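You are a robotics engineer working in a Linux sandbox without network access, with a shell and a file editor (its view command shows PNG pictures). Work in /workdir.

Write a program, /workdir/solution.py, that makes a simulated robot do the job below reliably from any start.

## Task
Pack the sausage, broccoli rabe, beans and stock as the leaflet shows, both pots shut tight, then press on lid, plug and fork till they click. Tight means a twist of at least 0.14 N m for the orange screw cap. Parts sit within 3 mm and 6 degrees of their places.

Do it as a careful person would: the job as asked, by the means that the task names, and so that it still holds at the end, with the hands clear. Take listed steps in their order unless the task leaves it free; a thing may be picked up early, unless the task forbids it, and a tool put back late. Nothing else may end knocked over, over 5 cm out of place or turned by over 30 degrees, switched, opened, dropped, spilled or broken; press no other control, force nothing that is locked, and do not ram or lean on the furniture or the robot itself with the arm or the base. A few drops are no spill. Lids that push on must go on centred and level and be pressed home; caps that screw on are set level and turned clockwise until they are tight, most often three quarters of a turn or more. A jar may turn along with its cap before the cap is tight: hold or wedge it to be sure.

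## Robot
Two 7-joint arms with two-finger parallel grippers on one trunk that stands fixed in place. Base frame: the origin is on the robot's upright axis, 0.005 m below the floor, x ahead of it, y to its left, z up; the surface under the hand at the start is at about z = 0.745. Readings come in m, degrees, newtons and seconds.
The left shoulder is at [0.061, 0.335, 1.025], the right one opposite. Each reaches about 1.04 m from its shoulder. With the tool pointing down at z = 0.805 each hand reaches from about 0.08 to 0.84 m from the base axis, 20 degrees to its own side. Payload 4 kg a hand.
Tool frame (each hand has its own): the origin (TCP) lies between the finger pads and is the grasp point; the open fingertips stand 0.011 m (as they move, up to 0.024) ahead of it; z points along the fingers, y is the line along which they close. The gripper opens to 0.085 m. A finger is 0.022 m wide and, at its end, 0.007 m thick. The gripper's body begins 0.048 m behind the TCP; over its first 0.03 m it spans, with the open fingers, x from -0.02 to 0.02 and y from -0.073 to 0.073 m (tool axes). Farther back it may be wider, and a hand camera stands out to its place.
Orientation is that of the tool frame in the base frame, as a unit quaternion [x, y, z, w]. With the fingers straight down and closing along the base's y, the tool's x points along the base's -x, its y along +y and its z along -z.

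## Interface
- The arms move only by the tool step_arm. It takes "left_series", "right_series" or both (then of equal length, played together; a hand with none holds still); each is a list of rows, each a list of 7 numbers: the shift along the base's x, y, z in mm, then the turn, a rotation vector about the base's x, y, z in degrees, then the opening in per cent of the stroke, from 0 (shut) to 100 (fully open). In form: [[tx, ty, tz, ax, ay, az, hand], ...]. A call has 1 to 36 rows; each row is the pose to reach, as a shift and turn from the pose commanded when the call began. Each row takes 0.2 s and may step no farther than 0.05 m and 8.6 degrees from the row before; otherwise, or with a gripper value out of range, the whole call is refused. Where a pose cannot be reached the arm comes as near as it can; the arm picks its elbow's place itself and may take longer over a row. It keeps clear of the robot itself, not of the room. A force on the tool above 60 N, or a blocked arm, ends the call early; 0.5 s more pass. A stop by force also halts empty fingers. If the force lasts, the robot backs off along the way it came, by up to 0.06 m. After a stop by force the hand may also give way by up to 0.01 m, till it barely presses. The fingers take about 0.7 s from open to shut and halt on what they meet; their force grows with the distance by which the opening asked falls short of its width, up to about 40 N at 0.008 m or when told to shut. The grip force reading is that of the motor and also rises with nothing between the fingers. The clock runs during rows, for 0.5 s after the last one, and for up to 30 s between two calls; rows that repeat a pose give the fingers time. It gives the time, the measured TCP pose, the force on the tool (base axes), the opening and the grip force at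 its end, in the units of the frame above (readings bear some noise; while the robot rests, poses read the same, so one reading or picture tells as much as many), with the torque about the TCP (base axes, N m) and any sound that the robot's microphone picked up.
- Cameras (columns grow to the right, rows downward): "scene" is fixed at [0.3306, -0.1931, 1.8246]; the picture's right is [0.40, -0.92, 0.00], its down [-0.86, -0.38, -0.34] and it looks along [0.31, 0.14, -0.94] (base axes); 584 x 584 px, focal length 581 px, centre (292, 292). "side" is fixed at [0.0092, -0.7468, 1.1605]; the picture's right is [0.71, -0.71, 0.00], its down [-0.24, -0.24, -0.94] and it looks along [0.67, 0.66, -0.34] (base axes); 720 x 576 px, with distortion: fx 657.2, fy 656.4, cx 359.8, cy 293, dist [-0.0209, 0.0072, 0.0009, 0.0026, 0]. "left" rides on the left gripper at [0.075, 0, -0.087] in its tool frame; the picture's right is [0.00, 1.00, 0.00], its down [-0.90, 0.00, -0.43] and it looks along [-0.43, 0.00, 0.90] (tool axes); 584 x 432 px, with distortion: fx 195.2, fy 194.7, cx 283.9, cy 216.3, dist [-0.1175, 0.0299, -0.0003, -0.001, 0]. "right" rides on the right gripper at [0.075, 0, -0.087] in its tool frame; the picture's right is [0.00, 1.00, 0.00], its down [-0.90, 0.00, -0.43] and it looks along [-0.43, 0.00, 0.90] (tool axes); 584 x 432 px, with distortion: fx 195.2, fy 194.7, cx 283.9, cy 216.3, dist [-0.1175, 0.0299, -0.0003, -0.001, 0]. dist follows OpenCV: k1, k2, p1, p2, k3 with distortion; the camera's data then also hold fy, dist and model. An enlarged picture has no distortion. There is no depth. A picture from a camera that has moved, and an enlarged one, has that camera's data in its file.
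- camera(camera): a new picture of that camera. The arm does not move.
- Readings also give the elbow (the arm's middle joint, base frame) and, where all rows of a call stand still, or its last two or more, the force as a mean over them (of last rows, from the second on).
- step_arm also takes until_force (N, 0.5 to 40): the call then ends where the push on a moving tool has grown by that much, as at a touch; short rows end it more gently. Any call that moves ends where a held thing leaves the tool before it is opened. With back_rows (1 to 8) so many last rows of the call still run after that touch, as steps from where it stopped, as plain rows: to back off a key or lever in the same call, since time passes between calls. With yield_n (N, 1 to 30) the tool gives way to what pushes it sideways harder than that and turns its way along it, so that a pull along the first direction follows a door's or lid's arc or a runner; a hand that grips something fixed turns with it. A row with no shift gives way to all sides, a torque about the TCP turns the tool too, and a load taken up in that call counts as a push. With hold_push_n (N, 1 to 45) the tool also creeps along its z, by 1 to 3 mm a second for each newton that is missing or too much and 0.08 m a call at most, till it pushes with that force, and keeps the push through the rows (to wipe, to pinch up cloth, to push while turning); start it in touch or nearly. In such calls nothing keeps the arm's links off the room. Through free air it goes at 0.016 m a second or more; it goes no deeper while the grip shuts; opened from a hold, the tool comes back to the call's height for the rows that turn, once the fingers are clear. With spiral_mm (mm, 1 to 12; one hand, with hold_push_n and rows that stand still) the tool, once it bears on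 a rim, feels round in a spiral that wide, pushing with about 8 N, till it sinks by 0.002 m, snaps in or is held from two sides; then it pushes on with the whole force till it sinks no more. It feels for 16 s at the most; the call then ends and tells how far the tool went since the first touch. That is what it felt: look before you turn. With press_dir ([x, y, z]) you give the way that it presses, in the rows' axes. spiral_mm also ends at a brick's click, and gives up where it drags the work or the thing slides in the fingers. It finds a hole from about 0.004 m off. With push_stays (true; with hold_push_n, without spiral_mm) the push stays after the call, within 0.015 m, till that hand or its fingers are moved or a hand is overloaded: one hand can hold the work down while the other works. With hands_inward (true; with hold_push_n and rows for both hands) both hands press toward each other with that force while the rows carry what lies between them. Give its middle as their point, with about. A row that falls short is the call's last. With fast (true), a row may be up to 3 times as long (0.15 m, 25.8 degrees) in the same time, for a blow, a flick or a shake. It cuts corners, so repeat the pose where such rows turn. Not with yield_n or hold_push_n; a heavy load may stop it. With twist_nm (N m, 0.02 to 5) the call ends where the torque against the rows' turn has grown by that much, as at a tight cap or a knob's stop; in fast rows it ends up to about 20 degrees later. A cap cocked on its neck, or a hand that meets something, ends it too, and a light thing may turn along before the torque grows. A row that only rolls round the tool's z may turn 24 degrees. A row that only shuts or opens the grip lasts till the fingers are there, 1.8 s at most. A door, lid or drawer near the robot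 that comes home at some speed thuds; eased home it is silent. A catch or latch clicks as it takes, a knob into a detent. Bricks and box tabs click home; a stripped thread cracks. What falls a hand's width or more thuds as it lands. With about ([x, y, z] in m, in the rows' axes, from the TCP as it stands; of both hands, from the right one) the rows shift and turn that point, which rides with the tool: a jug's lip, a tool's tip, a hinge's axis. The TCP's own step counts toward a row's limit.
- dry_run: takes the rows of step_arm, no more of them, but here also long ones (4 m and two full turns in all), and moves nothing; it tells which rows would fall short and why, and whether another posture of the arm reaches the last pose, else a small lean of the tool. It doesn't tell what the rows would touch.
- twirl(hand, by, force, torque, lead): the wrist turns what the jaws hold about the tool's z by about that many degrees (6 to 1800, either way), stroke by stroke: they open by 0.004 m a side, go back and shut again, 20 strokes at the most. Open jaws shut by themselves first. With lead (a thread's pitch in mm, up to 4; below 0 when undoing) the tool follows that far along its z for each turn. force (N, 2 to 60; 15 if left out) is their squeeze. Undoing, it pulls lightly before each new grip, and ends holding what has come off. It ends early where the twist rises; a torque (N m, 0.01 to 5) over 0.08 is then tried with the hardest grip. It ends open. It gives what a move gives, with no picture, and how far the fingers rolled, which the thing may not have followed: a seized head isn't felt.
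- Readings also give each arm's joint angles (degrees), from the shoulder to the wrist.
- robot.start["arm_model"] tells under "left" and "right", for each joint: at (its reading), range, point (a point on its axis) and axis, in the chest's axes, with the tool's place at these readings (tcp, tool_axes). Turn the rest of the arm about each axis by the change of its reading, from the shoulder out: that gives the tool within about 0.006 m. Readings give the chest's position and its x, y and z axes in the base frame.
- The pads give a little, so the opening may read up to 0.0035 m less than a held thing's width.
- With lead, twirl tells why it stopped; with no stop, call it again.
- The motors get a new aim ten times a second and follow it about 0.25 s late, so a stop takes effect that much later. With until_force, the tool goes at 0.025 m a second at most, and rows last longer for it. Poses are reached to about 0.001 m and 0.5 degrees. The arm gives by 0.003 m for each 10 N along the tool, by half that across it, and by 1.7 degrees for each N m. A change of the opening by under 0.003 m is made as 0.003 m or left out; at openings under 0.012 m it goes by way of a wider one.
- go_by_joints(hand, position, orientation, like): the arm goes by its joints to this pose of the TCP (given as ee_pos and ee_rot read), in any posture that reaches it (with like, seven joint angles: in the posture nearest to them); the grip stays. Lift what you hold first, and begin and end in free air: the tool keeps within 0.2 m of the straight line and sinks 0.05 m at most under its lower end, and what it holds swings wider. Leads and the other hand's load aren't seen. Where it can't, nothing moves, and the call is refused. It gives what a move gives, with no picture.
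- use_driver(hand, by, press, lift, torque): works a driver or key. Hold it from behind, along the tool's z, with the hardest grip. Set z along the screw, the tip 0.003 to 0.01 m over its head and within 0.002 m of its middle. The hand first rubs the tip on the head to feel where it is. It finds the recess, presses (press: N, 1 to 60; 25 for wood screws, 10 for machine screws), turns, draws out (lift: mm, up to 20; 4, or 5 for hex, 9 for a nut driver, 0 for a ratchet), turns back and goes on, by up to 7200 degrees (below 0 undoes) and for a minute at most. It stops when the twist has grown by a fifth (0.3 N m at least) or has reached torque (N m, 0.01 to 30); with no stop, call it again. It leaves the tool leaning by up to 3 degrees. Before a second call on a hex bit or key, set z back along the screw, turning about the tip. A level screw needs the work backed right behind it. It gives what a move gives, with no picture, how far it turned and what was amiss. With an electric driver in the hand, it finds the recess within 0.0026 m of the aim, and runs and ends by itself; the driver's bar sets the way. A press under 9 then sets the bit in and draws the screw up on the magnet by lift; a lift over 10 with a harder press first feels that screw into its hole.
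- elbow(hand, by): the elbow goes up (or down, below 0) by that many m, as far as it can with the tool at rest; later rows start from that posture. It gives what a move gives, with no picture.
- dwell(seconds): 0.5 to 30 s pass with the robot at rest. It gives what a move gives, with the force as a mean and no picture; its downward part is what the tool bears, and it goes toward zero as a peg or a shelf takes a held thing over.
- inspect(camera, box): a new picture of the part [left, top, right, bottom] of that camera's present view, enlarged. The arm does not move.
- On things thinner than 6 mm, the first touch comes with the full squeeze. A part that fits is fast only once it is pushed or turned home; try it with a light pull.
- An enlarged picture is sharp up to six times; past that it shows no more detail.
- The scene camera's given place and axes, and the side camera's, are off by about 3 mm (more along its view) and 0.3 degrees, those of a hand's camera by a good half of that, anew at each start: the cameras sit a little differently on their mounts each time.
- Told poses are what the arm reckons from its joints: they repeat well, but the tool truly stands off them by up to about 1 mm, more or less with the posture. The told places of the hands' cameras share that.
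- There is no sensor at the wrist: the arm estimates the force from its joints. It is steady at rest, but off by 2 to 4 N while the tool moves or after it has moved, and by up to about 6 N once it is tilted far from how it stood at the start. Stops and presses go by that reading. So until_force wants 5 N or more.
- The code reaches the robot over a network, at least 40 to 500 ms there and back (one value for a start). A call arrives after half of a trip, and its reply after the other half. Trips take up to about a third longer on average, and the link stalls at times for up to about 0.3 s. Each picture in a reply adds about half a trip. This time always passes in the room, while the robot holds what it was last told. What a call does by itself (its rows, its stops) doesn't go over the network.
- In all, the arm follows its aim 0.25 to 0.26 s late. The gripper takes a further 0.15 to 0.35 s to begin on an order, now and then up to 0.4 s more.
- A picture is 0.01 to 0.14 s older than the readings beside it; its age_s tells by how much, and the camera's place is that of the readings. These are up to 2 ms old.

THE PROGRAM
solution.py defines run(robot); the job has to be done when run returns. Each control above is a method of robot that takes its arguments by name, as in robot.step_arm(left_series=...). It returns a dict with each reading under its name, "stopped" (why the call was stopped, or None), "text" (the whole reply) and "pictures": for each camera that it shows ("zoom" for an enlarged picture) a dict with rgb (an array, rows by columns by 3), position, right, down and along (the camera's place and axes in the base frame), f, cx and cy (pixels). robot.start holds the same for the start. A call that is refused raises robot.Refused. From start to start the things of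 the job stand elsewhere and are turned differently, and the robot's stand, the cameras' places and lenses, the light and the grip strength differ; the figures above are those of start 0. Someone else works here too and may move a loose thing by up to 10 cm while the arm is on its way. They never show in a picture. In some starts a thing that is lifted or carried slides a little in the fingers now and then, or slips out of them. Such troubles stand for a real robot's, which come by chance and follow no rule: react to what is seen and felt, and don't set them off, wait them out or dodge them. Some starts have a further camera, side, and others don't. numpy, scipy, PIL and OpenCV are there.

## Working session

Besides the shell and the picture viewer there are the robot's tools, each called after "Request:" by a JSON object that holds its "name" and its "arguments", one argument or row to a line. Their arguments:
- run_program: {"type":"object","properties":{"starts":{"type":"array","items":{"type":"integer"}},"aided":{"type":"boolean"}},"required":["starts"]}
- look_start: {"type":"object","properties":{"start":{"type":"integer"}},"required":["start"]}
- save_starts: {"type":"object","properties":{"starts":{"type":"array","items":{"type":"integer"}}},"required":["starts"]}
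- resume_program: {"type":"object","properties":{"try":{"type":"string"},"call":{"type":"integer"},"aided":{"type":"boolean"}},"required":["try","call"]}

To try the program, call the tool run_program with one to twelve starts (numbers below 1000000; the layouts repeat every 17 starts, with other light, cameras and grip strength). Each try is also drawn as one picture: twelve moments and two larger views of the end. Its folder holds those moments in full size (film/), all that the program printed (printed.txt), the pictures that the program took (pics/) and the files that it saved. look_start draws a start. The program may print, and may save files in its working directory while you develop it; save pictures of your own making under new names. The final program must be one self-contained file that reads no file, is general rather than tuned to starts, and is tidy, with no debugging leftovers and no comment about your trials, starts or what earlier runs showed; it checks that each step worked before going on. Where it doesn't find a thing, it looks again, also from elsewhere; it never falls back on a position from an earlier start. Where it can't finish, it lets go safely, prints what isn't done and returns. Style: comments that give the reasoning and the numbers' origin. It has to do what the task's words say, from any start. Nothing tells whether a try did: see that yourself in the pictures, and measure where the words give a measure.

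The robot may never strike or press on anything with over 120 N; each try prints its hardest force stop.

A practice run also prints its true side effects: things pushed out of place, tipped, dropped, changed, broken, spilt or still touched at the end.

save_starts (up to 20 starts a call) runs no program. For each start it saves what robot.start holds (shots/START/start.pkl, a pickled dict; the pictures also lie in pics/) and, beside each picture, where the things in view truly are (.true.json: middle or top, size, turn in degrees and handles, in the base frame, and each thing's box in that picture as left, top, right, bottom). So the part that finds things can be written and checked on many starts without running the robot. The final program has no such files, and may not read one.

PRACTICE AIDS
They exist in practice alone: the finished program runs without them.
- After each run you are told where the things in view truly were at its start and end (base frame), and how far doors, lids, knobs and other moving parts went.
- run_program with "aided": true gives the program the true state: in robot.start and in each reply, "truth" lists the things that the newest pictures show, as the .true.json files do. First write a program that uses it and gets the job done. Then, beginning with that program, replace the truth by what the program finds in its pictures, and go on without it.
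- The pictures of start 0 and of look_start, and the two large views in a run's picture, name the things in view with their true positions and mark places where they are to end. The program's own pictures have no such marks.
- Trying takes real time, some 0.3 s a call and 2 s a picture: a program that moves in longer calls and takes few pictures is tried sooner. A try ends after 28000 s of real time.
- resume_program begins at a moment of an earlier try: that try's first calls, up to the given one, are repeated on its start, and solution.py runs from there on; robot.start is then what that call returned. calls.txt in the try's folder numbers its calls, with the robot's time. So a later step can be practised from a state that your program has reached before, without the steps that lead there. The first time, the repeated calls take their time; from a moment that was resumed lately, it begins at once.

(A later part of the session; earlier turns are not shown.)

```bash
cd /workdir/src; sed -n 1,380p 70_job.py
```

```text
# ------------------------------------------------------------------------------------- the job

class Job:
    def __init__(self, robot):
        self.robot = robot
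        self.arms = [Arm(robot, side) for side in ("left", "right")]
        self.eyes = {arm: Camera(robot, arm.side, arm) for arm in self.arms}
        self.scene = Camera(robot, "scene")
        self.bench = Bench()
        self.calibrated = []
        self.load = None            # (arm, thing) while a thing is held
        self.in_hand = None         # that thing's pose in the tool's axes
        self.flaws = {}             # for each place, what is amiss with the part in it

    # ---- moving about

    def travel(self, arm, goal):
        """Brings the hand to the goal, over all things and round the leaflet."""
        points = hand_points(round(arm.opening))[::3]
        if self.load and self.load[0] is arm:
            points = np.vstack([points, apply(self.in_hand, self.load[1].kind.shell)])
        below = max(pose[2, 3] - apply(pose, points)[:, 2].min() for pose in (arm.aim, goal))
        leaflets = self.bench.all(LEAFLET)
        for inward in (0, 60, 120, 200):
            poses = arm.route(goal, self.bench.top + 12 + below, inward)
            rooms = [self.bench.clearance(apply(pose, points), leaflets) for pose in poses]
            if min(rooms) >= min(15, rooms[0] - 2, rooms[-1] - 2):
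                break
        if not arm.follow(poses) and arm.reading["stopped"]:
            raise Setback(f"the {arm.side} arm was stopped: {arm.reading['stopped']}")
        arm.raise_elbow()
        if norm(between(arm.aim, goal)) > 1 and not arm.line(goal):
            raise Setback(f"the {arm.side} arm falls short")

    def park(self, arms):
        for arm in arms:
            if norm(between(arm.aim, arm.home)) > 20:
                self.travel(arm, arm.home)
                arm.unwind()

    def go(self, arm, goal):
        self.park([other for other in self.arms if other is not arm])
        way = between(arm.aim, goal)
        if norm(way[:2]) > 15 or norm(way[3:]) > 12:
            self.travel(arm, goal)
        elif norm(way) > 0.2:
            arm.line(goal)

    def stand_over(self, arm, point, height, back=0.0, aside=0.0):
        """Has the hand's camera, which is pitched by 25 degrees, look down on a point."""
        azimuth, radius = arm.polar(shift(*point))[:2]
        poses = [arm.from_polar(azimuth + np.degrees(aside / radius), radius - back,
                                point[2] + height, 0, pitch, 0)
                 for pitch in (-25, -10, 10, -40, -50)]
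        self.go(arm, next((pose for pose in poses if arm.reaches(pose)),
                          arm.within_reach(poses[-1 if radius > 500 else 2])))

    def look_down(self, arm, point, height):
        self.stand_over(arm, point, height)
        return self.eyes[arm].look(rings((1.5 * height, point[2]), at=point))

    # ---- seeing

    def look_at(self, arm, kind, pose, margin=8):
        view = self.eyes[arm].look(apply(pose, kind.points), margin)
        view.screens = self.bench.screens(kind)
        if kind is DIVIDER:
            for lid in self.bench.all(LID):     # its rim has the same colour
                view.cover(LID, lid.pose)
        return view

    def calibrate(self, arm):
        """Finds how a hand camera truly sits, which is some mm off the told place: its shift
        from the finger pads, seen against the box's pale floor, its tilt from the level rim."""
        if arm in self.calibrated:
            return
        camera, box = self.eyes[arm], self.bench.box
        arm.jaws(60)
        wide = self.look_down(arm, box.pose[:3, 3], 125)
        camera.balance(wide)
        tool = camera.stood
        pads = Kind("pads", [Edge(DARK, [
            apply(shift(z=tip_ahead(arm.gap) - 15.2) @ turn(x=90),
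                  slab(PAD_HALF, 15, 3.5, side * arm.gap / 2, side * (arm.gap / 2 + PAD_THICK)))
            for side in (-1, 1)])], [])
        close = camera.look(apply(tool, pads.points), 8)
        close.covered[:] = 0
        pose = box.pose
        for _ in range(3):
            seen, pad_support = fit([close], pads, tool, (5, 5, 5, 0.01, 0.01, 0.2))
            wide.place(tool @ inv(seen) @ wide.pose)
            pose, support = hunt(wide, BOX, levelled(pose), (15, 15, 15, 0.3, 0.3, 5))
            wide.place(moved(tool, np.r_[0, 0, 0, -lean(pose[:3, 2])]) @ inv(tool) @ wide.pose)
            close.place(wide.pose)
        if support < CLEAR or pad_support < SURE:
            raise self.bench.lose(box, "does not show clearly")
        camera.error = inv(tool) @ wide.pose @ inv(camera.mount)
        box.pose = facing(wide, BOX, levelled(pose), FLAT, 4)[0]
        self.calibrated.append(arm)
        self.bench.level += (box.pose[2, 3] - self.bench.level) / len(self.calibrated)

    def overlook(self):
        """The scene picture with the arms out of the way."""
        self.park(self.arms)
        view = self.scene.look()
        self.scene.balance(view)
        view.keep_to_table(self.bench.level)
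        return view

    def enlarge(self, kind, pose):
        return self.scene.look(apply(pose, kind.points), 25)

    def survey(self):
        """Finds all that is not packed yet in the scene picture. What is found is masked out,
        so the plainest things come first. The box's walls hide what lies in it."""
        bench = self.bench
        view = bench.overview = self.overlook()
        bench.backdrop = bench.backdrop or view
        self.find_box(view, self.enlarge)
        bench.things = [thing for thing in bench.things
                        if thing.kind in (BOX, RACK, LEAFLET) or bench.in_box(thing)
                        or thing.examined and not thing.odd
                        or likeness(view, thing.kind, thing.pose) > 0.3]
        bench.mask(view)
        # A poor match for one small part may be another, so it waits till the good ones are in.
        small = (POT_LID, CAP, PLUG, BUNDLE, SAUSAGE, STOCK, BEANS, FORK, RING)
        for kinds, least in (((LEAFLET, LID, DIVIDER, BOARD), 0), (small, 0.6), (small, 0)):
            for kind in kinds:
                count = (bench.wanted(kind) if kind in HOLDS else 1) - len(bench.all(kind))
                for thing in self.spot(view, kind, count, least) if count > 0 else []:
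                    bench.add(thing, view.eye)
                    view.cover(thing.kind, thing.pose)

    def spot(self, view, kind, count, least=0):
        """So many things of a kind, as the scene picture shows them."""
        def closer(kind, pose):
            return bench.mask(self.enlarge(kind, pose))

        bench = self.bench
        middle = np.array([600, 0, bench.level])
        if kind is LEAFLET:
            box = bench.box.pose
            behind = box[:3, 1] * np.sign(box[0, 1])
            return seek(view, [kind], box[:3, 3] + 170 * behind, 200,
                        angles=list(heading(behind) + np.arange(-48, 49, 6)))
        if kind is DIVIDER and count == 2:
            for rack in seek(view, [FULL_RACK], middle, 750, least=0.45, closer=closer):
                rack.kind, rack.home = RACK, rack.pose
                bench.things = [thing for thing in bench.things if thing.kind is not RACK] + [rack]
                return [Thing(kind, rack.pose @ slot) for slot in IN_RACK]
        spare = sum(ghost.kind in postures(kind) for ghost in bench.ghosts) // 2
        found = seek(view, postures(kind) + [BLEACHED_STOCK] * (kind is STOCK), middle, 750,
                     count + spare + (kind in bench.handled),
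                     least=max(least, bench.proof(kind)), closer=closer)
        for thing in found:
            if thing.kind is BLEACHED_STOCK:
                thing.kind = STOCK
        return [thing for thing in found if not bench.haunted(thing)][:count]

    def find_box(self, view, closer=None):
        """Seeks the box anew, as far as someone may have moved it; once it is shut, its lid.
        It keeps its sense of which end is which, as the contents hide the marks."""
        box = self.bench.box
        kind, on_box = self.bench.box_sign()
        for seen in seek(view, [kind], (box.pose @ on_box)[:3, 3], 140, least=0.45, closer=closer):
            pose = seen.pose @ inv(on_box) @ turn(z=180 * (seen.pose[:3, 0] @ box.pose[:3, 0] < 0))
            if norm(between(box.pose, pose) * [1, 1, 0, 0, 0, 2]) > 10:
                self.bench.move_box(pose)
            return True
        return False

    def peek(self, kind, x, y, radius=250):
        """Whether a hand camera finds another thing of this kind round a spot."""
        arm, bench = nearest(self.arms, shift(x, y)), self.bench
        view = self.look_down(arm, (x, y, bench.level), 210)
        if arm not in self.calibrated:
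            self.eyes[arm].balance(view)
        view.keep_to_table(bench.level)
        for rise in (0, 50):        # it may have come to lie across the box
            for thing in seek(bench.mask(view), postures(kind), (x, y, bench.level + rise), radius,
                              least=max(0.4, bench.proof(kind))):
                if not bench.haunted(thing):
                    thing.odd = True
                    bench.things.append(thing)
                    return True
        return False

    def sweep(self, kind):
        """Looks all over the table with the hand cameras, a second time from other stands."""
        if not any(self.peek(kind, x + off, y + off) for off in (0, -70)
                   for y in (0, -300, 300, -600, 600) for x in (400, 700)):
            raise Defeat(f"the {kind.name} is nowhere to be seen")

    def search(self, kind):
        """Looks for a missing part: first in the box, where it would be in the others' way,
        and all over the table once no other of its kind is left."""
        if not self.peek(kind, *self.bench.box.pose[:2, 3], 190) and not self.bench.all(kind):
            self.survey()
            if not self.bench.all(kind):
                self.sweep(kind)

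    def measure_box(self, arm):
        """Measures the box from where the hand is, so that the arm's own error drops out."""
        box = self.bench.box
        kind, on_box = self.bench.box_sign()
        view = self.look_at(arm, kind, box.pose @ on_box)
        if self.load:
            view.cover(self.load[1].kind, self.eyes[arm].stood @ self.in_hand)
        for lid in self.bench.all(LID):     # the rim shows through it, at half the contrast
            if self.bench.in_box(lid) or self.load == (arm, lid):
                kind, view.contrast = BOX, 0.45
        pose, support = hunt(view, kind, box.pose @ on_box, FLAT)
        if support > SURE and kind is LID and self.load and self.load[1].kind is PLUG:
            view = self.look_at(arm, VENT_RING, pose)
            vent = fit([view], VENT_RING, pose, (4, 4, *[0.01] * 4), 4)
            pose = vent[0] if vent[1] > CLEAR else pose
        if support > SURE:
            self.bench.move_box(levelled(pose) @ inv(on_box))
        return support > SURE

    def examine(self, thing):
        """Finds how a thing lies that has fallen or showed poorly. In one picture a raised and
        tipped thing looks much like a flat one, so it is looked at from two sides."""
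        arm, bench, views = nearest(self.arms, thing.pose), self.bench, []
        arm.jaws(STROKE)
        for aside in (-50, 50):
            self.stand_over(arm, thing.pose[:3, 3], 110 + np.ptp(thing.kind.points) / 5, 45, aside)
            views.append(self.look_at(arm, thing.kind, thing.pose, 50))
        if bench.in_box(thing) and thing.kind is not LID:
            self.measure_box(arm)
        for rack in bench.all(RACK):        # it may have been pushed
            if apart(rack.pose, thing.pose) < 120:
                view = bench.mask(self.look_at(arm, RACK, rack.pose, 50))
                seen = seek(view, [RACK], rack.pose[:3, 3], 60, least=0.45)
                rack.pose = seen[0].pose if seen else rack.pose
        bench.recognise(views, thing)

    def measure(self, arm, thing):
        """Measures a loose thing from above it. Gives the picture and the doubt that is left.
        Its size tells its height to some 3 mm; known ground tells it better."""
        kind = thing.kind
        if thing.examined:
            doubt = np.r_[4, 4, 1.2, np.maximum(kind.tips, 0.05), 4]
        elif kind is DIVIDER:       # its rack holds it upright, but lets it slide lengthwise
            doubt = (25, *FLAT[1:])
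        else:
            doubt = np.r_[12, 12, 15, np.maximum(np.multiply(kind.tips, 8), 0.05), 20]
        view = self.look_at(arm, kind, thing.pose, 14)
        if not thing.examined:
            pose, support = surest(facing(view, kind, thing.pose, doubt, span) for span in (8, 16))
        elif kind.marks:            # its outline alone leaves open which way round it is
            pose, support = facing(view, kind, thing.pose, doubt, 4)
        else:
            pose, support = fit([view], kind, thing.pose, doubt, 4)
        thing.odd = not credible([view], kind, pose, support, 0.25 if thing.examined else 0.7)
        if thing.odd and likeness(view, kind, pose) < 0.1:
            raise self.bench.lose(thing, "is not where it was seen")
        thing.pose = pose
        if not thing.examined:
            if kind is BUNDLE:
                thing.odd |= norm(lean(bundle_axis([view], apply(pose, [0, 0, 14])))) > 11
            if self.bench.settle([view], thing, support):
                doubt = FLAT
        return view, doubt

    def measure_load(self):
        """Measures how the held thing sits in the fingers; it may have slid, most likely
        straight down. The jaws leave it free only along their pads and about the line between
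        them. As they vouch that it is there, a faint outline will do."""
        arm, thing = self.load
        view = self.look_at(arm, thing.kind, arm.pose @ self.in_hand)
        tool = self.eyes[arm].stood
        guess, pivot = tool @ self.in_hand, 0.05 if thing.kind is BUNDLE else 1.2
        pose, support = fit([view], thing.kind, guess, (1, 0.4, 3, 0.3, pivot, 0.7), 8)
        if support < CLEAR:
            wider = fit([view], thing.kind, guess, (4, 1, 8, 1, 6 * pivot, 3), 16)
            if wider[1] > support + 0.15:
                pose, support = wider
        if support < 0.3 or not arm.holds():
            raise Setback(f"the {thing.kind.name} does not sit in the fingers")
        self.in_hand = inv(tool) @ pose

    def check(self, arm, thing, place):
        """Measures a part that was left in its place, and the box, which may have been nudged.
        The box lid hides the box, but as it was felt to go on, the box is right under it."""
        if thing.kind is not LID:
            self.measure_box(arm)
        goal = self.bench.box.pose @ place.pose
        view = self.look_at(arm, thing.kind, goal, 10)
        doubt = (6, 6, 3, 3, 3, 6) if place.push or place.kind is CAP else (6, 6, 0.7, 0.1, 0.1, 6)
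        if place.kind is DIVIDER:       # the walls hide its ends, and leave them no play
            doubt = (0.3, *doubt[1:])
        for doubt, span in ((doubt, 8), ((12, 12, 8, 0.1, 10, 15), 16)):
            thing.pose, support = fit([view], thing.kind, goal, doubt, span)
            if support > SURE:
                if thing.kind is LID and self.bench.misfit(thing, place) < 2:
                    nudge = between(goal, thing.pose) * [1, 1, 0, 0, 0, 1]
                    self.bench.box.pose = moved(self.bench.box.pose, nudge)
                return
        if not thing.clicked:
            raise self.bench.lose(thing, "does not show in its place")

    # ---- handling

    def pick(self, thing, plan, replan):
        """Takes the thing. Gives the plan as made anew after a close look, or None if that look
        calls for another move altogether."""
        arm, kind, bench = plan.arm, thing.kind, self.bench
        arm.jaws(plan.grip.hold.width + 24)
        self.go(arm, arm.within_reach(shift(z=HOVER) @ plan.take @ plan.grip.pose))
        first, doubt = self.measure(arm, thing)
        thing.pose[2, 3] = max(thing.pose[2, 3], bench.level)
        plan = not thing.odd and replan()
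        if not plan or plan.arm is not arm:
            return None
        tool, stance, hold = plan.take @ plan.grip.pose, inv(thing.pose) @ plan.take, plan.grip.hold
        arm.jaws(max((min(hold.free + more, STROKE) for more in (20, 12, 6, 2)),
                     key=lambda gap: min(bench.room(tool, gap, bench.others(thing)), 2)))
        self.go(arm, shift(z=HOVER) @ tool)
        thing.odd = True        # should anything go wrong from here on
        if not arm.lower(shift(z=4) @ tool, 0):
            raise Setback(f"something is in the way of the fingers at the {kind.name}")
        # A last look: someone may just have moved it, and two pictures tell its height.
        second = self.look_at(arm, kind, thing.pose)
        if (fit([second], kind, thing.pose, doubt, 4)[1] < SURE - 0.15
                and likeness(second, kind, thing.pose) < 0.75 * likeness(first, kind, thing.pose)):
            raise bench.lose(thing, "has been moved")
        thing.pose = fit([first, second], kind, thing.pose, doubt, 4)[0]
        thing.pose[2, 3] = max(thing.pose[2, 3], bench.level)
        if hold.feel:       # the fingertips come down as the jaws shut
            arm.jaws(hold.free + 2)
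        arm.lower(shift(z=-hold.feel) @ thing.pose @ stance @ plan.grip.pose, 3 + hold.feel)
        if not arm.grip(hold):
            raise Setback(f"the jaws missed the {kind.name}")
        thing.pose, thing.examined, thing.jammed = thing.pose @ stance, False, False
        self.load, self.in_hand = (arm, thing), inv(arm.aim) @ thing.pose
        bench.handled.add(kind.part)
        if not bench.wanted(LID) and not bench.in_box(thing):      # out from under the lid's rim
            lid = [other for other in bench.others(thing) if other.kind is LID]
            shell = apply(shift(z=RIM - 4) @ thing.pose, kind.shell)
            aside = max([(0, 0, 2), *rings((10, 2), count=8)],
                        key=lambda aside: min(bench.clearance(shell + aside, lid), 6))
            if any(aside[:2]):
                arm.line(shift(*aside) @ arm.aim)
        return plan

    def let_go(self):
        (arm, thing), self.load = self.load, None
        thing.pose, thing.odd = arm.pose @ self.in_hand, False
        arm.jaws(arm.hold.free)
        arm.rise(HOVER)

    def hover(self, leave):
        """Carries the load to above where it is to be left, clear of the box and all in it."""
        arm = self.load[0]
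        lift = max(self.bench.top + 12 - leave[2, 3], 45 if self.load[1].kind is LID else 25)
        self.go(arm, arm.within_reach(shift(z=lift) @ leave @ inv(self.in_hand)))

    def set_down(self, leave):
        arm = self.load[0]
        self.hover(leave)
        arm.lower(shift(z=-1) @ leave @ inv(self.in_hand), 10)
        self.let_go()

    def hand_over(self, plan):
        """Passes the load to the other hand, which looks at it first."""
        (giver, thing), taker, grip = self.load, plan.then.arm, plan.then.grip
        part = thing.kind.upright
        self.go(giver, plan.leave @ inv(self.in_hand))
        taker.jaws(grip.hold.free + 8)
        self.travel(taker, plan.then.take @ grip.pose @ shift(z=-HOVER))
        view = self.eyes[taker].look(apply(plan.then.take, part.points), 8)
        pose, support = fit([view], part, plan.then.take, (3, 3, 3, 5, 5, 5), 8)
        taker.line((pose if support > 0.3 else plan.then.take) @ grip.pose, step=5, until_force=8.0)
        held = giver.holds() and taker.grip(grip.hold)
        free = giver if held else taker
        free.jaws(max(free.opening, free.gap + 8))
        free.line(free.aim @ shift(z=-HOVER))
        if held:
            thing.kind, thing.pose = part, levelled(thing.pose)
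```

```bash
cd /workdir/src; sed -n 381,750p 70_job.py
```

```text
            self.load, self.in_hand = (taker, thing), inv(grip.pose)
        self.park([free])
        if not held:
            raise Setback(f"the other hand missed the {part.name}")

    def line_up(self, stance, place):
        """Measures box and load from above the place; gives the pose in which to leave it."""
        (arm, thing), bench = self.load, self.bench
        for _ in range(3):
            self.hover(bench.box.pose @ place.pose @ stance)
            self.measure_load()
            before = arm.aim
            if not self.measure_box(arm):
                arm.rise(110)
                if not (self.find_box(self.eyes[arm].look()) or self.find_box(self.scene.look())):
                    break
            goal = bench.box.pose @ place.pose
            way = bench.stance(arm, thing.kind, Grip(arm.hold, inv(self.in_hand)), goal,
                               bench.others(thing), True, 0)
            stance = inv(goal) @ way[1] if way else stance
            change = between(before, goal @ stance @ inv(self.in_hand))
            if before is arm.aim and norm(change[:2]) < 25 and norm(change[3:]) < 12:
                return goal @ stance
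        raise Setback("the box is not where it was seen")

    def seat(self, stance, place):
        """Lowers the load into its place. Where it lands on an edge instead, it is lifted and
        tried again close by: the seats leave only about 1 mm of play. Heights are good to about
        1 mm, so one that is too great still counts if another try ended higher yet."""
        arm, thing = self.load
        clicks, soft, highest = arm.clicks, thing.kind in FOOD, 0
        # A divider that is two thirds down its slots drops the rest, however it has slid.
        proud = 15 if thing.kind is DIVIDER else place.proud
        tries = np.vstack([np.zeros((2, 3)), rings((0.7, 0), count=4),
                           rings((1.3, 0), (2.2, 0), count=6)])
        leave = self.line_up(stance, place)
        for aside in tries[:3 if soft else None]:
            tool = shift(*-aside) @ leave @ inv(self.in_hand)
            arm.line(arm.within_reach(shift(z=arm.aim[2, 3] - tool[2, 3]) @ tool), rest=0)
            arm.lower(shift(z=0.5 if soft else -3) @ tool, 5 if soft else 14)
            # Pushed or slid off the rim, the box lid may jolt the food out of place.
            if thing.kind is LID and arm.pose[2, 3] - tool[2, 3] > proud:
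                leave = self.line_up(stance, place)
                continue
            if place.push and arm.clicks == clicks:
                arm.push(place.push)
            if not arm.holds():
                break
            height = arm.pose[2, 3] - tool[2, 3]
            highest = max(highest, height)
            if arm.clicks > clicks or height < np.clip(highest - 1.5, proud, proud + 0.7):
                arm.line(shift(z=max(arm.pose[2, 3] - arm.aim[2, 3], 0)) @ arm.aim, rest=0)
                return
            arm.rise(4)
            if not aside.any():
                self.measure_load()
        raise Setback(f"the {thing.kind.name} does not go into its place")

    def fingertips_on(self, thing, gap=0, sweep=0, sink=3):
        """An arm and its poses, through a clockwise turn of up to the sweep, that have its
        fingertips on top of a thing. It leans as little as its reach allows."""
        along = HOLDS[FORK][0].shifts[0] if thing.kind is FORK else 0
        top = shift(*apply(thing.pose, [along, 0, thing.kind.height]))
        others, ways = self.bench.others(thing), []
        for arm, pitch in itertools.product(self.arms, (0, -10, -20, -30, -40)):
            poses = np.array([top @ turn(z=arm.polar(top)[0] + twist) @ turn(y=pitch) @ DOWN
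                              @ shift(PAD_HALF if pitch else 0, 0, -tip_ahead(gap))
                              for twist in range(140, -141, -7)])
            free = [ok and self.bench.room(shift(z=-sink) @ pose, gap, others) > 0.5
                    for ok, pose in zip(arm.reaches(poses, 20), poses)]
            for first in np.flatnonzero(free):
                run = poses[first:first + [*free[first:first + sweep // 7 + 1], 0].index(0)]
                swing = arm.twist(run[len(run) // 2]) - (0 if sweep else arm.twist(arm.aim))
                if len(run) > sweep // 25:
                    ways.append((abs(pitch) - len(run) + abs(swing) / 60
                                 + 5 * (apart(arm.aim, top) > 100), arm, run))
        if not ways:
            raise Setback(f"the fingertips can't get on top of the {thing.kind.name}")
        return min(ways, key=lambda way: way[0])[1:]

    def touch(self, arm, pose):
        """Brings the fingertips down on a top; gives how much higher it is than the pose."""
        if arm.lower(shift(z=-12) @ pose, 17):
            raise Setback("the fingertips found nothing to press on")
        return arm.pose[2, 3] - pose[2, 3]

    def press_home(self, arm, pose, thing):
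        """Presses on top of a part with the shut fingers, harder each time, till it clicks.
        Push fits take up to 45 N, more than a part can be pushed by its sides."""
        arm.jaws(0)
        self.go(arm, shift(z=12) @ pose)
        clicks = arm.clicks
        for force in (32, 44, 54, 58):
            self.touch(arm, pose)
            arm.press(force)
            arm.rise(3)
            if arm.clicks > clicks:
                break
        proud = self.touch(arm, pose)
        arm.rise(HOVER)
        arm.jaws(60)
        if arm.clicks == clicks and thing.kind is FORK and not thing.corrections:
            thing.kind = INVERTED[FORK]     # it looks the same so, but its clips don't take it
        if arm.clicks == clicks and (proud > 1.2 or thing.kind.upright):
            thing.odd = thing.jammed = True
            raise Setback(f"the {thing.kind.name} has not clicked")

    def tighten(self, arm, poses):
        """Screws the cap down with the fingertips on its top: beside it there is no room to go
        round. Their push also holds the pot on the box's floor, by 0.006 N m for each newton,
        so 42 N let the cap be tightened to well over 0.14 N m before the pot turns along.
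        The thread is 450 degrees long; a light push does for most of it. True if the cap has
        sunk, as it does by over 3 mm when it runs on its thread, and the twist was felt."""
        def stroke(force, poses, **guard):
            """Gives how far the fingers turned, and whether the twist stopped them."""
            heights.append(heights[-1] + self.touch(arm, shift(z=heights[-1]) @ poses[0]))
            # Over 33 mm from its aim, the arm takes itself for blocked.
            push = between(arm.aim, arm.loaded(force))[:3]
            pushed = shift(*push * min(1, 33 / norm(push))) @ shift(z=heights[-1]) @ poses
            lifted = shift(z=heights[-1] + 6) @ poses
            arm.line(pushed[0], step=8)
            stop = "" if arm.follow(pushed[1:], **guard) else arm.reading["text"]
            arm.line(shift(z=lifted[0, 2, 3] - arm.pose[2, 3]) @ arm.pose, step=10, rest=0)
            reached = np.abs(arm.twist(lifted) - arm.twist(arm.aim)).argmin()
            arm.line(lifted[reached], rest=0)
            arm.follow(lifted[reached::-1])
            return 7 * reached, "torque grew" in stop

        heights = [3.0]
        arm.jaws(ON_CAP)
        self.go(arm, shift(z=11) @ poses[0])
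        for _ in np.arange(CAP_START, 445, 7 * (len(poses) - 1)):
            stroke(12, poses)
        felt = any(stroke(42, poses, twist_nm=TIGHT)[1] for _ in range(3))
        # The twist is read roughly. It rises over the thread's last 30 degrees, so the cap is
        # turned by that much more; 10 degrees of each stroke only wind up the arm and the pads.
        further = itertools.accumulate(stroke(42, poses[:8])[0] - 10 for _ in range(5))
        felt &= any(angle > 35 for angle in further)
        arm.rise(HOVER)
        arm.jaws(60)
        return felt and (heights[1] - heights[-1] > 2 or heights[-1] < 1)

    def fill(self, thing, plan, place):
        """Puts one part in its place and looks how it sits."""
        bench, arms, goal = self.bench, [plan.arm], self.bench.box.pose @ place.pose
        plan = self.pick(thing, plan, lambda: bench.plan_hand_over(self.arms, thing, goal)
                         if thing.kind.upright else bench.plan(arms, thing, goal, True, 0))
        if not plan:
            return
        if plan.then:
            self.hand_over(plan)
            plan = plan.then
        arm, clicks = plan.arm, plan.arm.clicks
        self.seat(inv(goal) @ plan.leave, place)
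        if thing.kind is CAP:       # start the thread while the jaws keep the cap level
            arm.follow([shift(z=-2) @ arm.aim @ self.in_hand @ turn(z=-angle) @ inv(self.in_hand)
                        for angle in np.linspace(0, CAP_START, 8)])
        self.let_go()
        thing.clicked = place.push > 0 and arm.clicks > clicks
        self.check(arm, thing, place)

    def put_aside(self, thing, plan):
        """Brings a part to a free spot, and stands it up if the plan says so."""
        arms, goal, kind = [plan.arm], plan.goal, thing.kind
        if plan := self.pick(thing, plan, lambda: self.bench.plan(arms, thing, goal, False, 0)):
            self.set_down(plan.leave)
            thing.pose, thing.odd = goal, bool(kind.upright)
            if tilt(goal) > 45:
                thing.kind, thing.pose = kind.upright, goal @ kind.rest

    def drag(self, thing, way=None):
        """Draws a part along with the fingertips on its top; with no way given, into the open.
        They hold better than its ground does, so 2.5 N will do; more would take the box along."""
        arm, (tool,) = self.fingertips_on(thing, sink=-2)
        way = self.bench.way_out(self.arms, thing, arm, tool) if way is None else way
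        thing.odd = True
        if way is None:
            raise Setback(f"no grip gets the {thing.kind.name} to its place")
        self.go(arm, arm.within_reach(shift(z=HOVER) @ tool))
        arm.jaws(0)
        soft = thing.kind.part in FOOD
        arm.lower(shift(z=-np.clip(thing.corrections - 1, 0, 3) if soft else -10) @ tool, 14)
        arm.line(arm.loaded(2.5))
        start = arm.pose
        arm.line(shift(*way) @ arm.aim, step=5, until_force=15.0)
        thing.pose = shift(*between(start, arm.pose)[:2]) @ thing.pose
        arm.rise(HOVER)

    def fasten(self, thing, place):
        """Screws or presses home a part that sits in its place, and ticks the place off."""
        if thing.kind is CAP or place.push and not thing.clicked:
            thing.pose = levelled(thing.pose)
            thing.pose[2, 3] = (self.bench.box.pose @ place.pose)[2, 3]     # touch tells the rest
            arm, poses = self.fingertips_on(thing, *(ON_CAP, 150) * (thing.kind is CAP))
            if apart(arm.aim, poses[0]) > 100:      # a hand that was away looks first
                self.go(arm, arm.within_reach(shift(z=HOVER) @ poses[len(poses) // 2]))
                return self.check(arm, thing, place)
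            if thing.kind is CAP:
                if not self.tighten(arm, poses):
                    self.flaws[place] = "may not be tight"
            else:
                self.press_home(arm, poses[0], thing)
        self.bench.things.remove(thing)
        self.bench.packed.append(place)

    def slide_box(self, goal):
        """Slides the box along the table by a wall, or by the handle once it is shut."""
        bench = self.bench
        on_box = bench.box_sign()[1]
        plan = bench.plan_slide(self.arms, goal)
        if not plan:
            raise Setback("the box can't be slid")
        arm, hold, grip = plan.arm, plan.grip.hold, on_box @ plan.grip.pose
        arm.jaws(hold.free + 8)
        self.go(arm, shift(z=HOVER) @ bench.box.pose @ grip)
        if not self.measure_box(arm):
            raise Setback("the box is not where it was seen")
        tool = bench.box.pose @ grip
        self.go(arm, shift(z=HOVER) @ tool)
        if not arm.lower(tool, 0):
            raise Setback("something is in the way of the fingers at the box")
        arm.jaws(hold.squeeze)
        way = between(bench.box.pose, goal)
        arm.follow([moved(bench.box.pose, way * share) @ grip
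                    for share in np.linspace(0, 1, 20)], until_force=15.0)
        bench.move_box(levelled(arm.pose @ inv(grip)))
        arm.jaws(hold.free)
        arm.rise(HOVER)
        if not self.measure_box(arm):
            raise Setback("the box is not where it was slid to")

    # ---- the whole

    def recover(self):
        """After a setback: a load goes back to where it was taken, and the hands go up."""
        if self.load:
            arm, thing = self.load
            arm.rise(max(self.bench.top + 12 - (arm.aim @ self.in_hand)[2, 3], 0))
            try:
                self.measure_load()
            except Setback:
                if not arm.holds():     # it has fallen, most likely not far
                    self.load = None
                    self.bench.things.remove(thing)
                    arm.jaws(STROKE)
                    self.peek(thing.kind, *arm.aim[:2, 3], 130)
            if self.load:
                self.set_down(self.bench.refuge(arm, thing, Grip(arm.hold, inv(self.in_hand))))
        for arm in self.arms:
            if (short := self.bench.top + 40 - arm.aim[2, 3]) > 0:
                if arm.opening < arm.gap - 1:       # the jaws are shut on something
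                    arm.jaws(arm.gap + 4)
                arm.rise(short)

    def persist(self, action, tries):
        """Repeats an action till it reports that it is done, with a fresh look after a setback."""
        failed = False
        while True:
            try:
                if failed:
                    self.recover()
                    if self.bench.overview:
                        self.bench.upset = True
                        self.survey()
                failed = False
                if action():
                    return
            except (Setback, self.robot.Refused, *NO_FIT) as trouble:
                print("Setback:", trouble)
                failed, tries = True, tries - (0.3 if isinstance(trouble, Miss) else 1)
            tries -= 0.2        # a round that gets nowhere must not go on for ever either
            if tries <= 0:
                raise Defeat("too many setbacks")

    def prepare(self):
        """Finds the box, calibrates all cameras on it, and finds the rest."""
        bench = self.bench
        bench.things = self.spot(self.overlook(), BOX, 1)
        if not bench.things:
            self.sweep(BOX)
        for arm in sorted(self.arms, key=lambda arm: arm.polar(bench.box.pose)[1]):
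            self.calibrate(arm)
        self.park(self.arms)
        seen, support = hunt(self.enlarge(BOX, bench.box.pose), BOX, bench.box.pose, FLAT)
        if support > 0.4:       # the rim is faint from so far, but it is known to be there
            self.scene.error = shift(*between(seen, bench.box.pose)[:3]) @ self.scene.error
        self.survey()
        return True

    def advance(self, step):
        """One move toward filling the places of a step; true once all are filled. Taking a part
        out of the box again is delicate, so after some tries it stays, and is reported."""
        bench = self.bench
        places = [place for place in step if place not in bench.packed]
        if not places:
            return True
        for kind in dict.fromkeys(place.kind for place in places):
            if len(bench.all(kind)) < bench.wanted(kind):
                self.search(kind)
            for thing in bench.all(kind):
                if thing.odd:
                    self.examine(thing)
        for place in places:
            for thing in filter(bench.in_box, bench.all(place.kind)):
                misfit = 0 if thing.clicked else bench.misfit(thing, place)
                if misfit < NEAR_ENOUGH + 0.1 * min(thing.corrections, 3) ** 2 and not thing.jammed:
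                    self.flaws[place] = "sits a little off its place" if misfit > 1 else None
                    self.fasten(thing, place)
                    return False
                if thing.kind is BUNDLE and misfit < 3 and tilt(thing.pose) < 3:
                    thing.corrections += 1      # there is no room to take it again
                    self.drag(thing, between(thing.pose, bench.box.pose @ place.pose)[:2])
                    return False
        thing, plan, place = bench.choose(self.arms, places)
        thing.corrections += bench.in_box(thing) or not plan
        if ((not plan or step is STEPS[1]) and bench.box.corrections < 3
                and (goal := bench.handier(self.arms)) is not None):
            bench.box.home = bench.box.pose if bench.box.home is None else bench.box.home
            bench.box.corrections += 1
            self.slide_box(goal)
        elif not plan and not thing.examined:
            self.examine(thing)
        elif not plan and thing.corrections > 6:
            raise Defeat(f"the {thing.kind.name} is stuck")
        elif not plan:
            self.drag(thing)
        elif place:
            self.fill(thing, plan, place)
        elif any(apart(arm.aim, arm.home) > 20 for arm in self.arms):
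            self.survey()           # a free spot is chosen from a fresh picture only
        else:
            self.put_aside(thing, plan)
        return False

    def put_box_back(self):
        box = self.bench.box
        if box.home is not None:
            off = between(box.home, box.pose)
            excess = max(norm(off[:2]) / STRAY, abs(off[5]) / 26)
            if excess > 1:
                self.slide_box(moved(box.home, off * 0.8 / excess))
                return False
        self.park(self.arms)
        return True

    def run(self):
        try:
            self.persist(self.prepare, 3)
            for step in STEPS:
                self.persist(lambda: self.advance(step), 5 + 3 * len(step))
            self.persist(self.put_box_back, 3)
        except Defeat as reason:
            with contextlib.suppress(Setback, self.robot.Refused, *NO_FIT):
                self.recover()
                self.park(self.arms)
            left = [place.kind.name for place in PLACES if place not in self.bench.packed]
            print(f"Not done ({reason}):", ", ".join(left) or "sliding the box back")
        for place in filter(self.flaws.get, PLACES):
            print(f"Not done: the {place.kind.name} {self.flaws[place]}")


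def run(robot):
    Job(robot).run()
```

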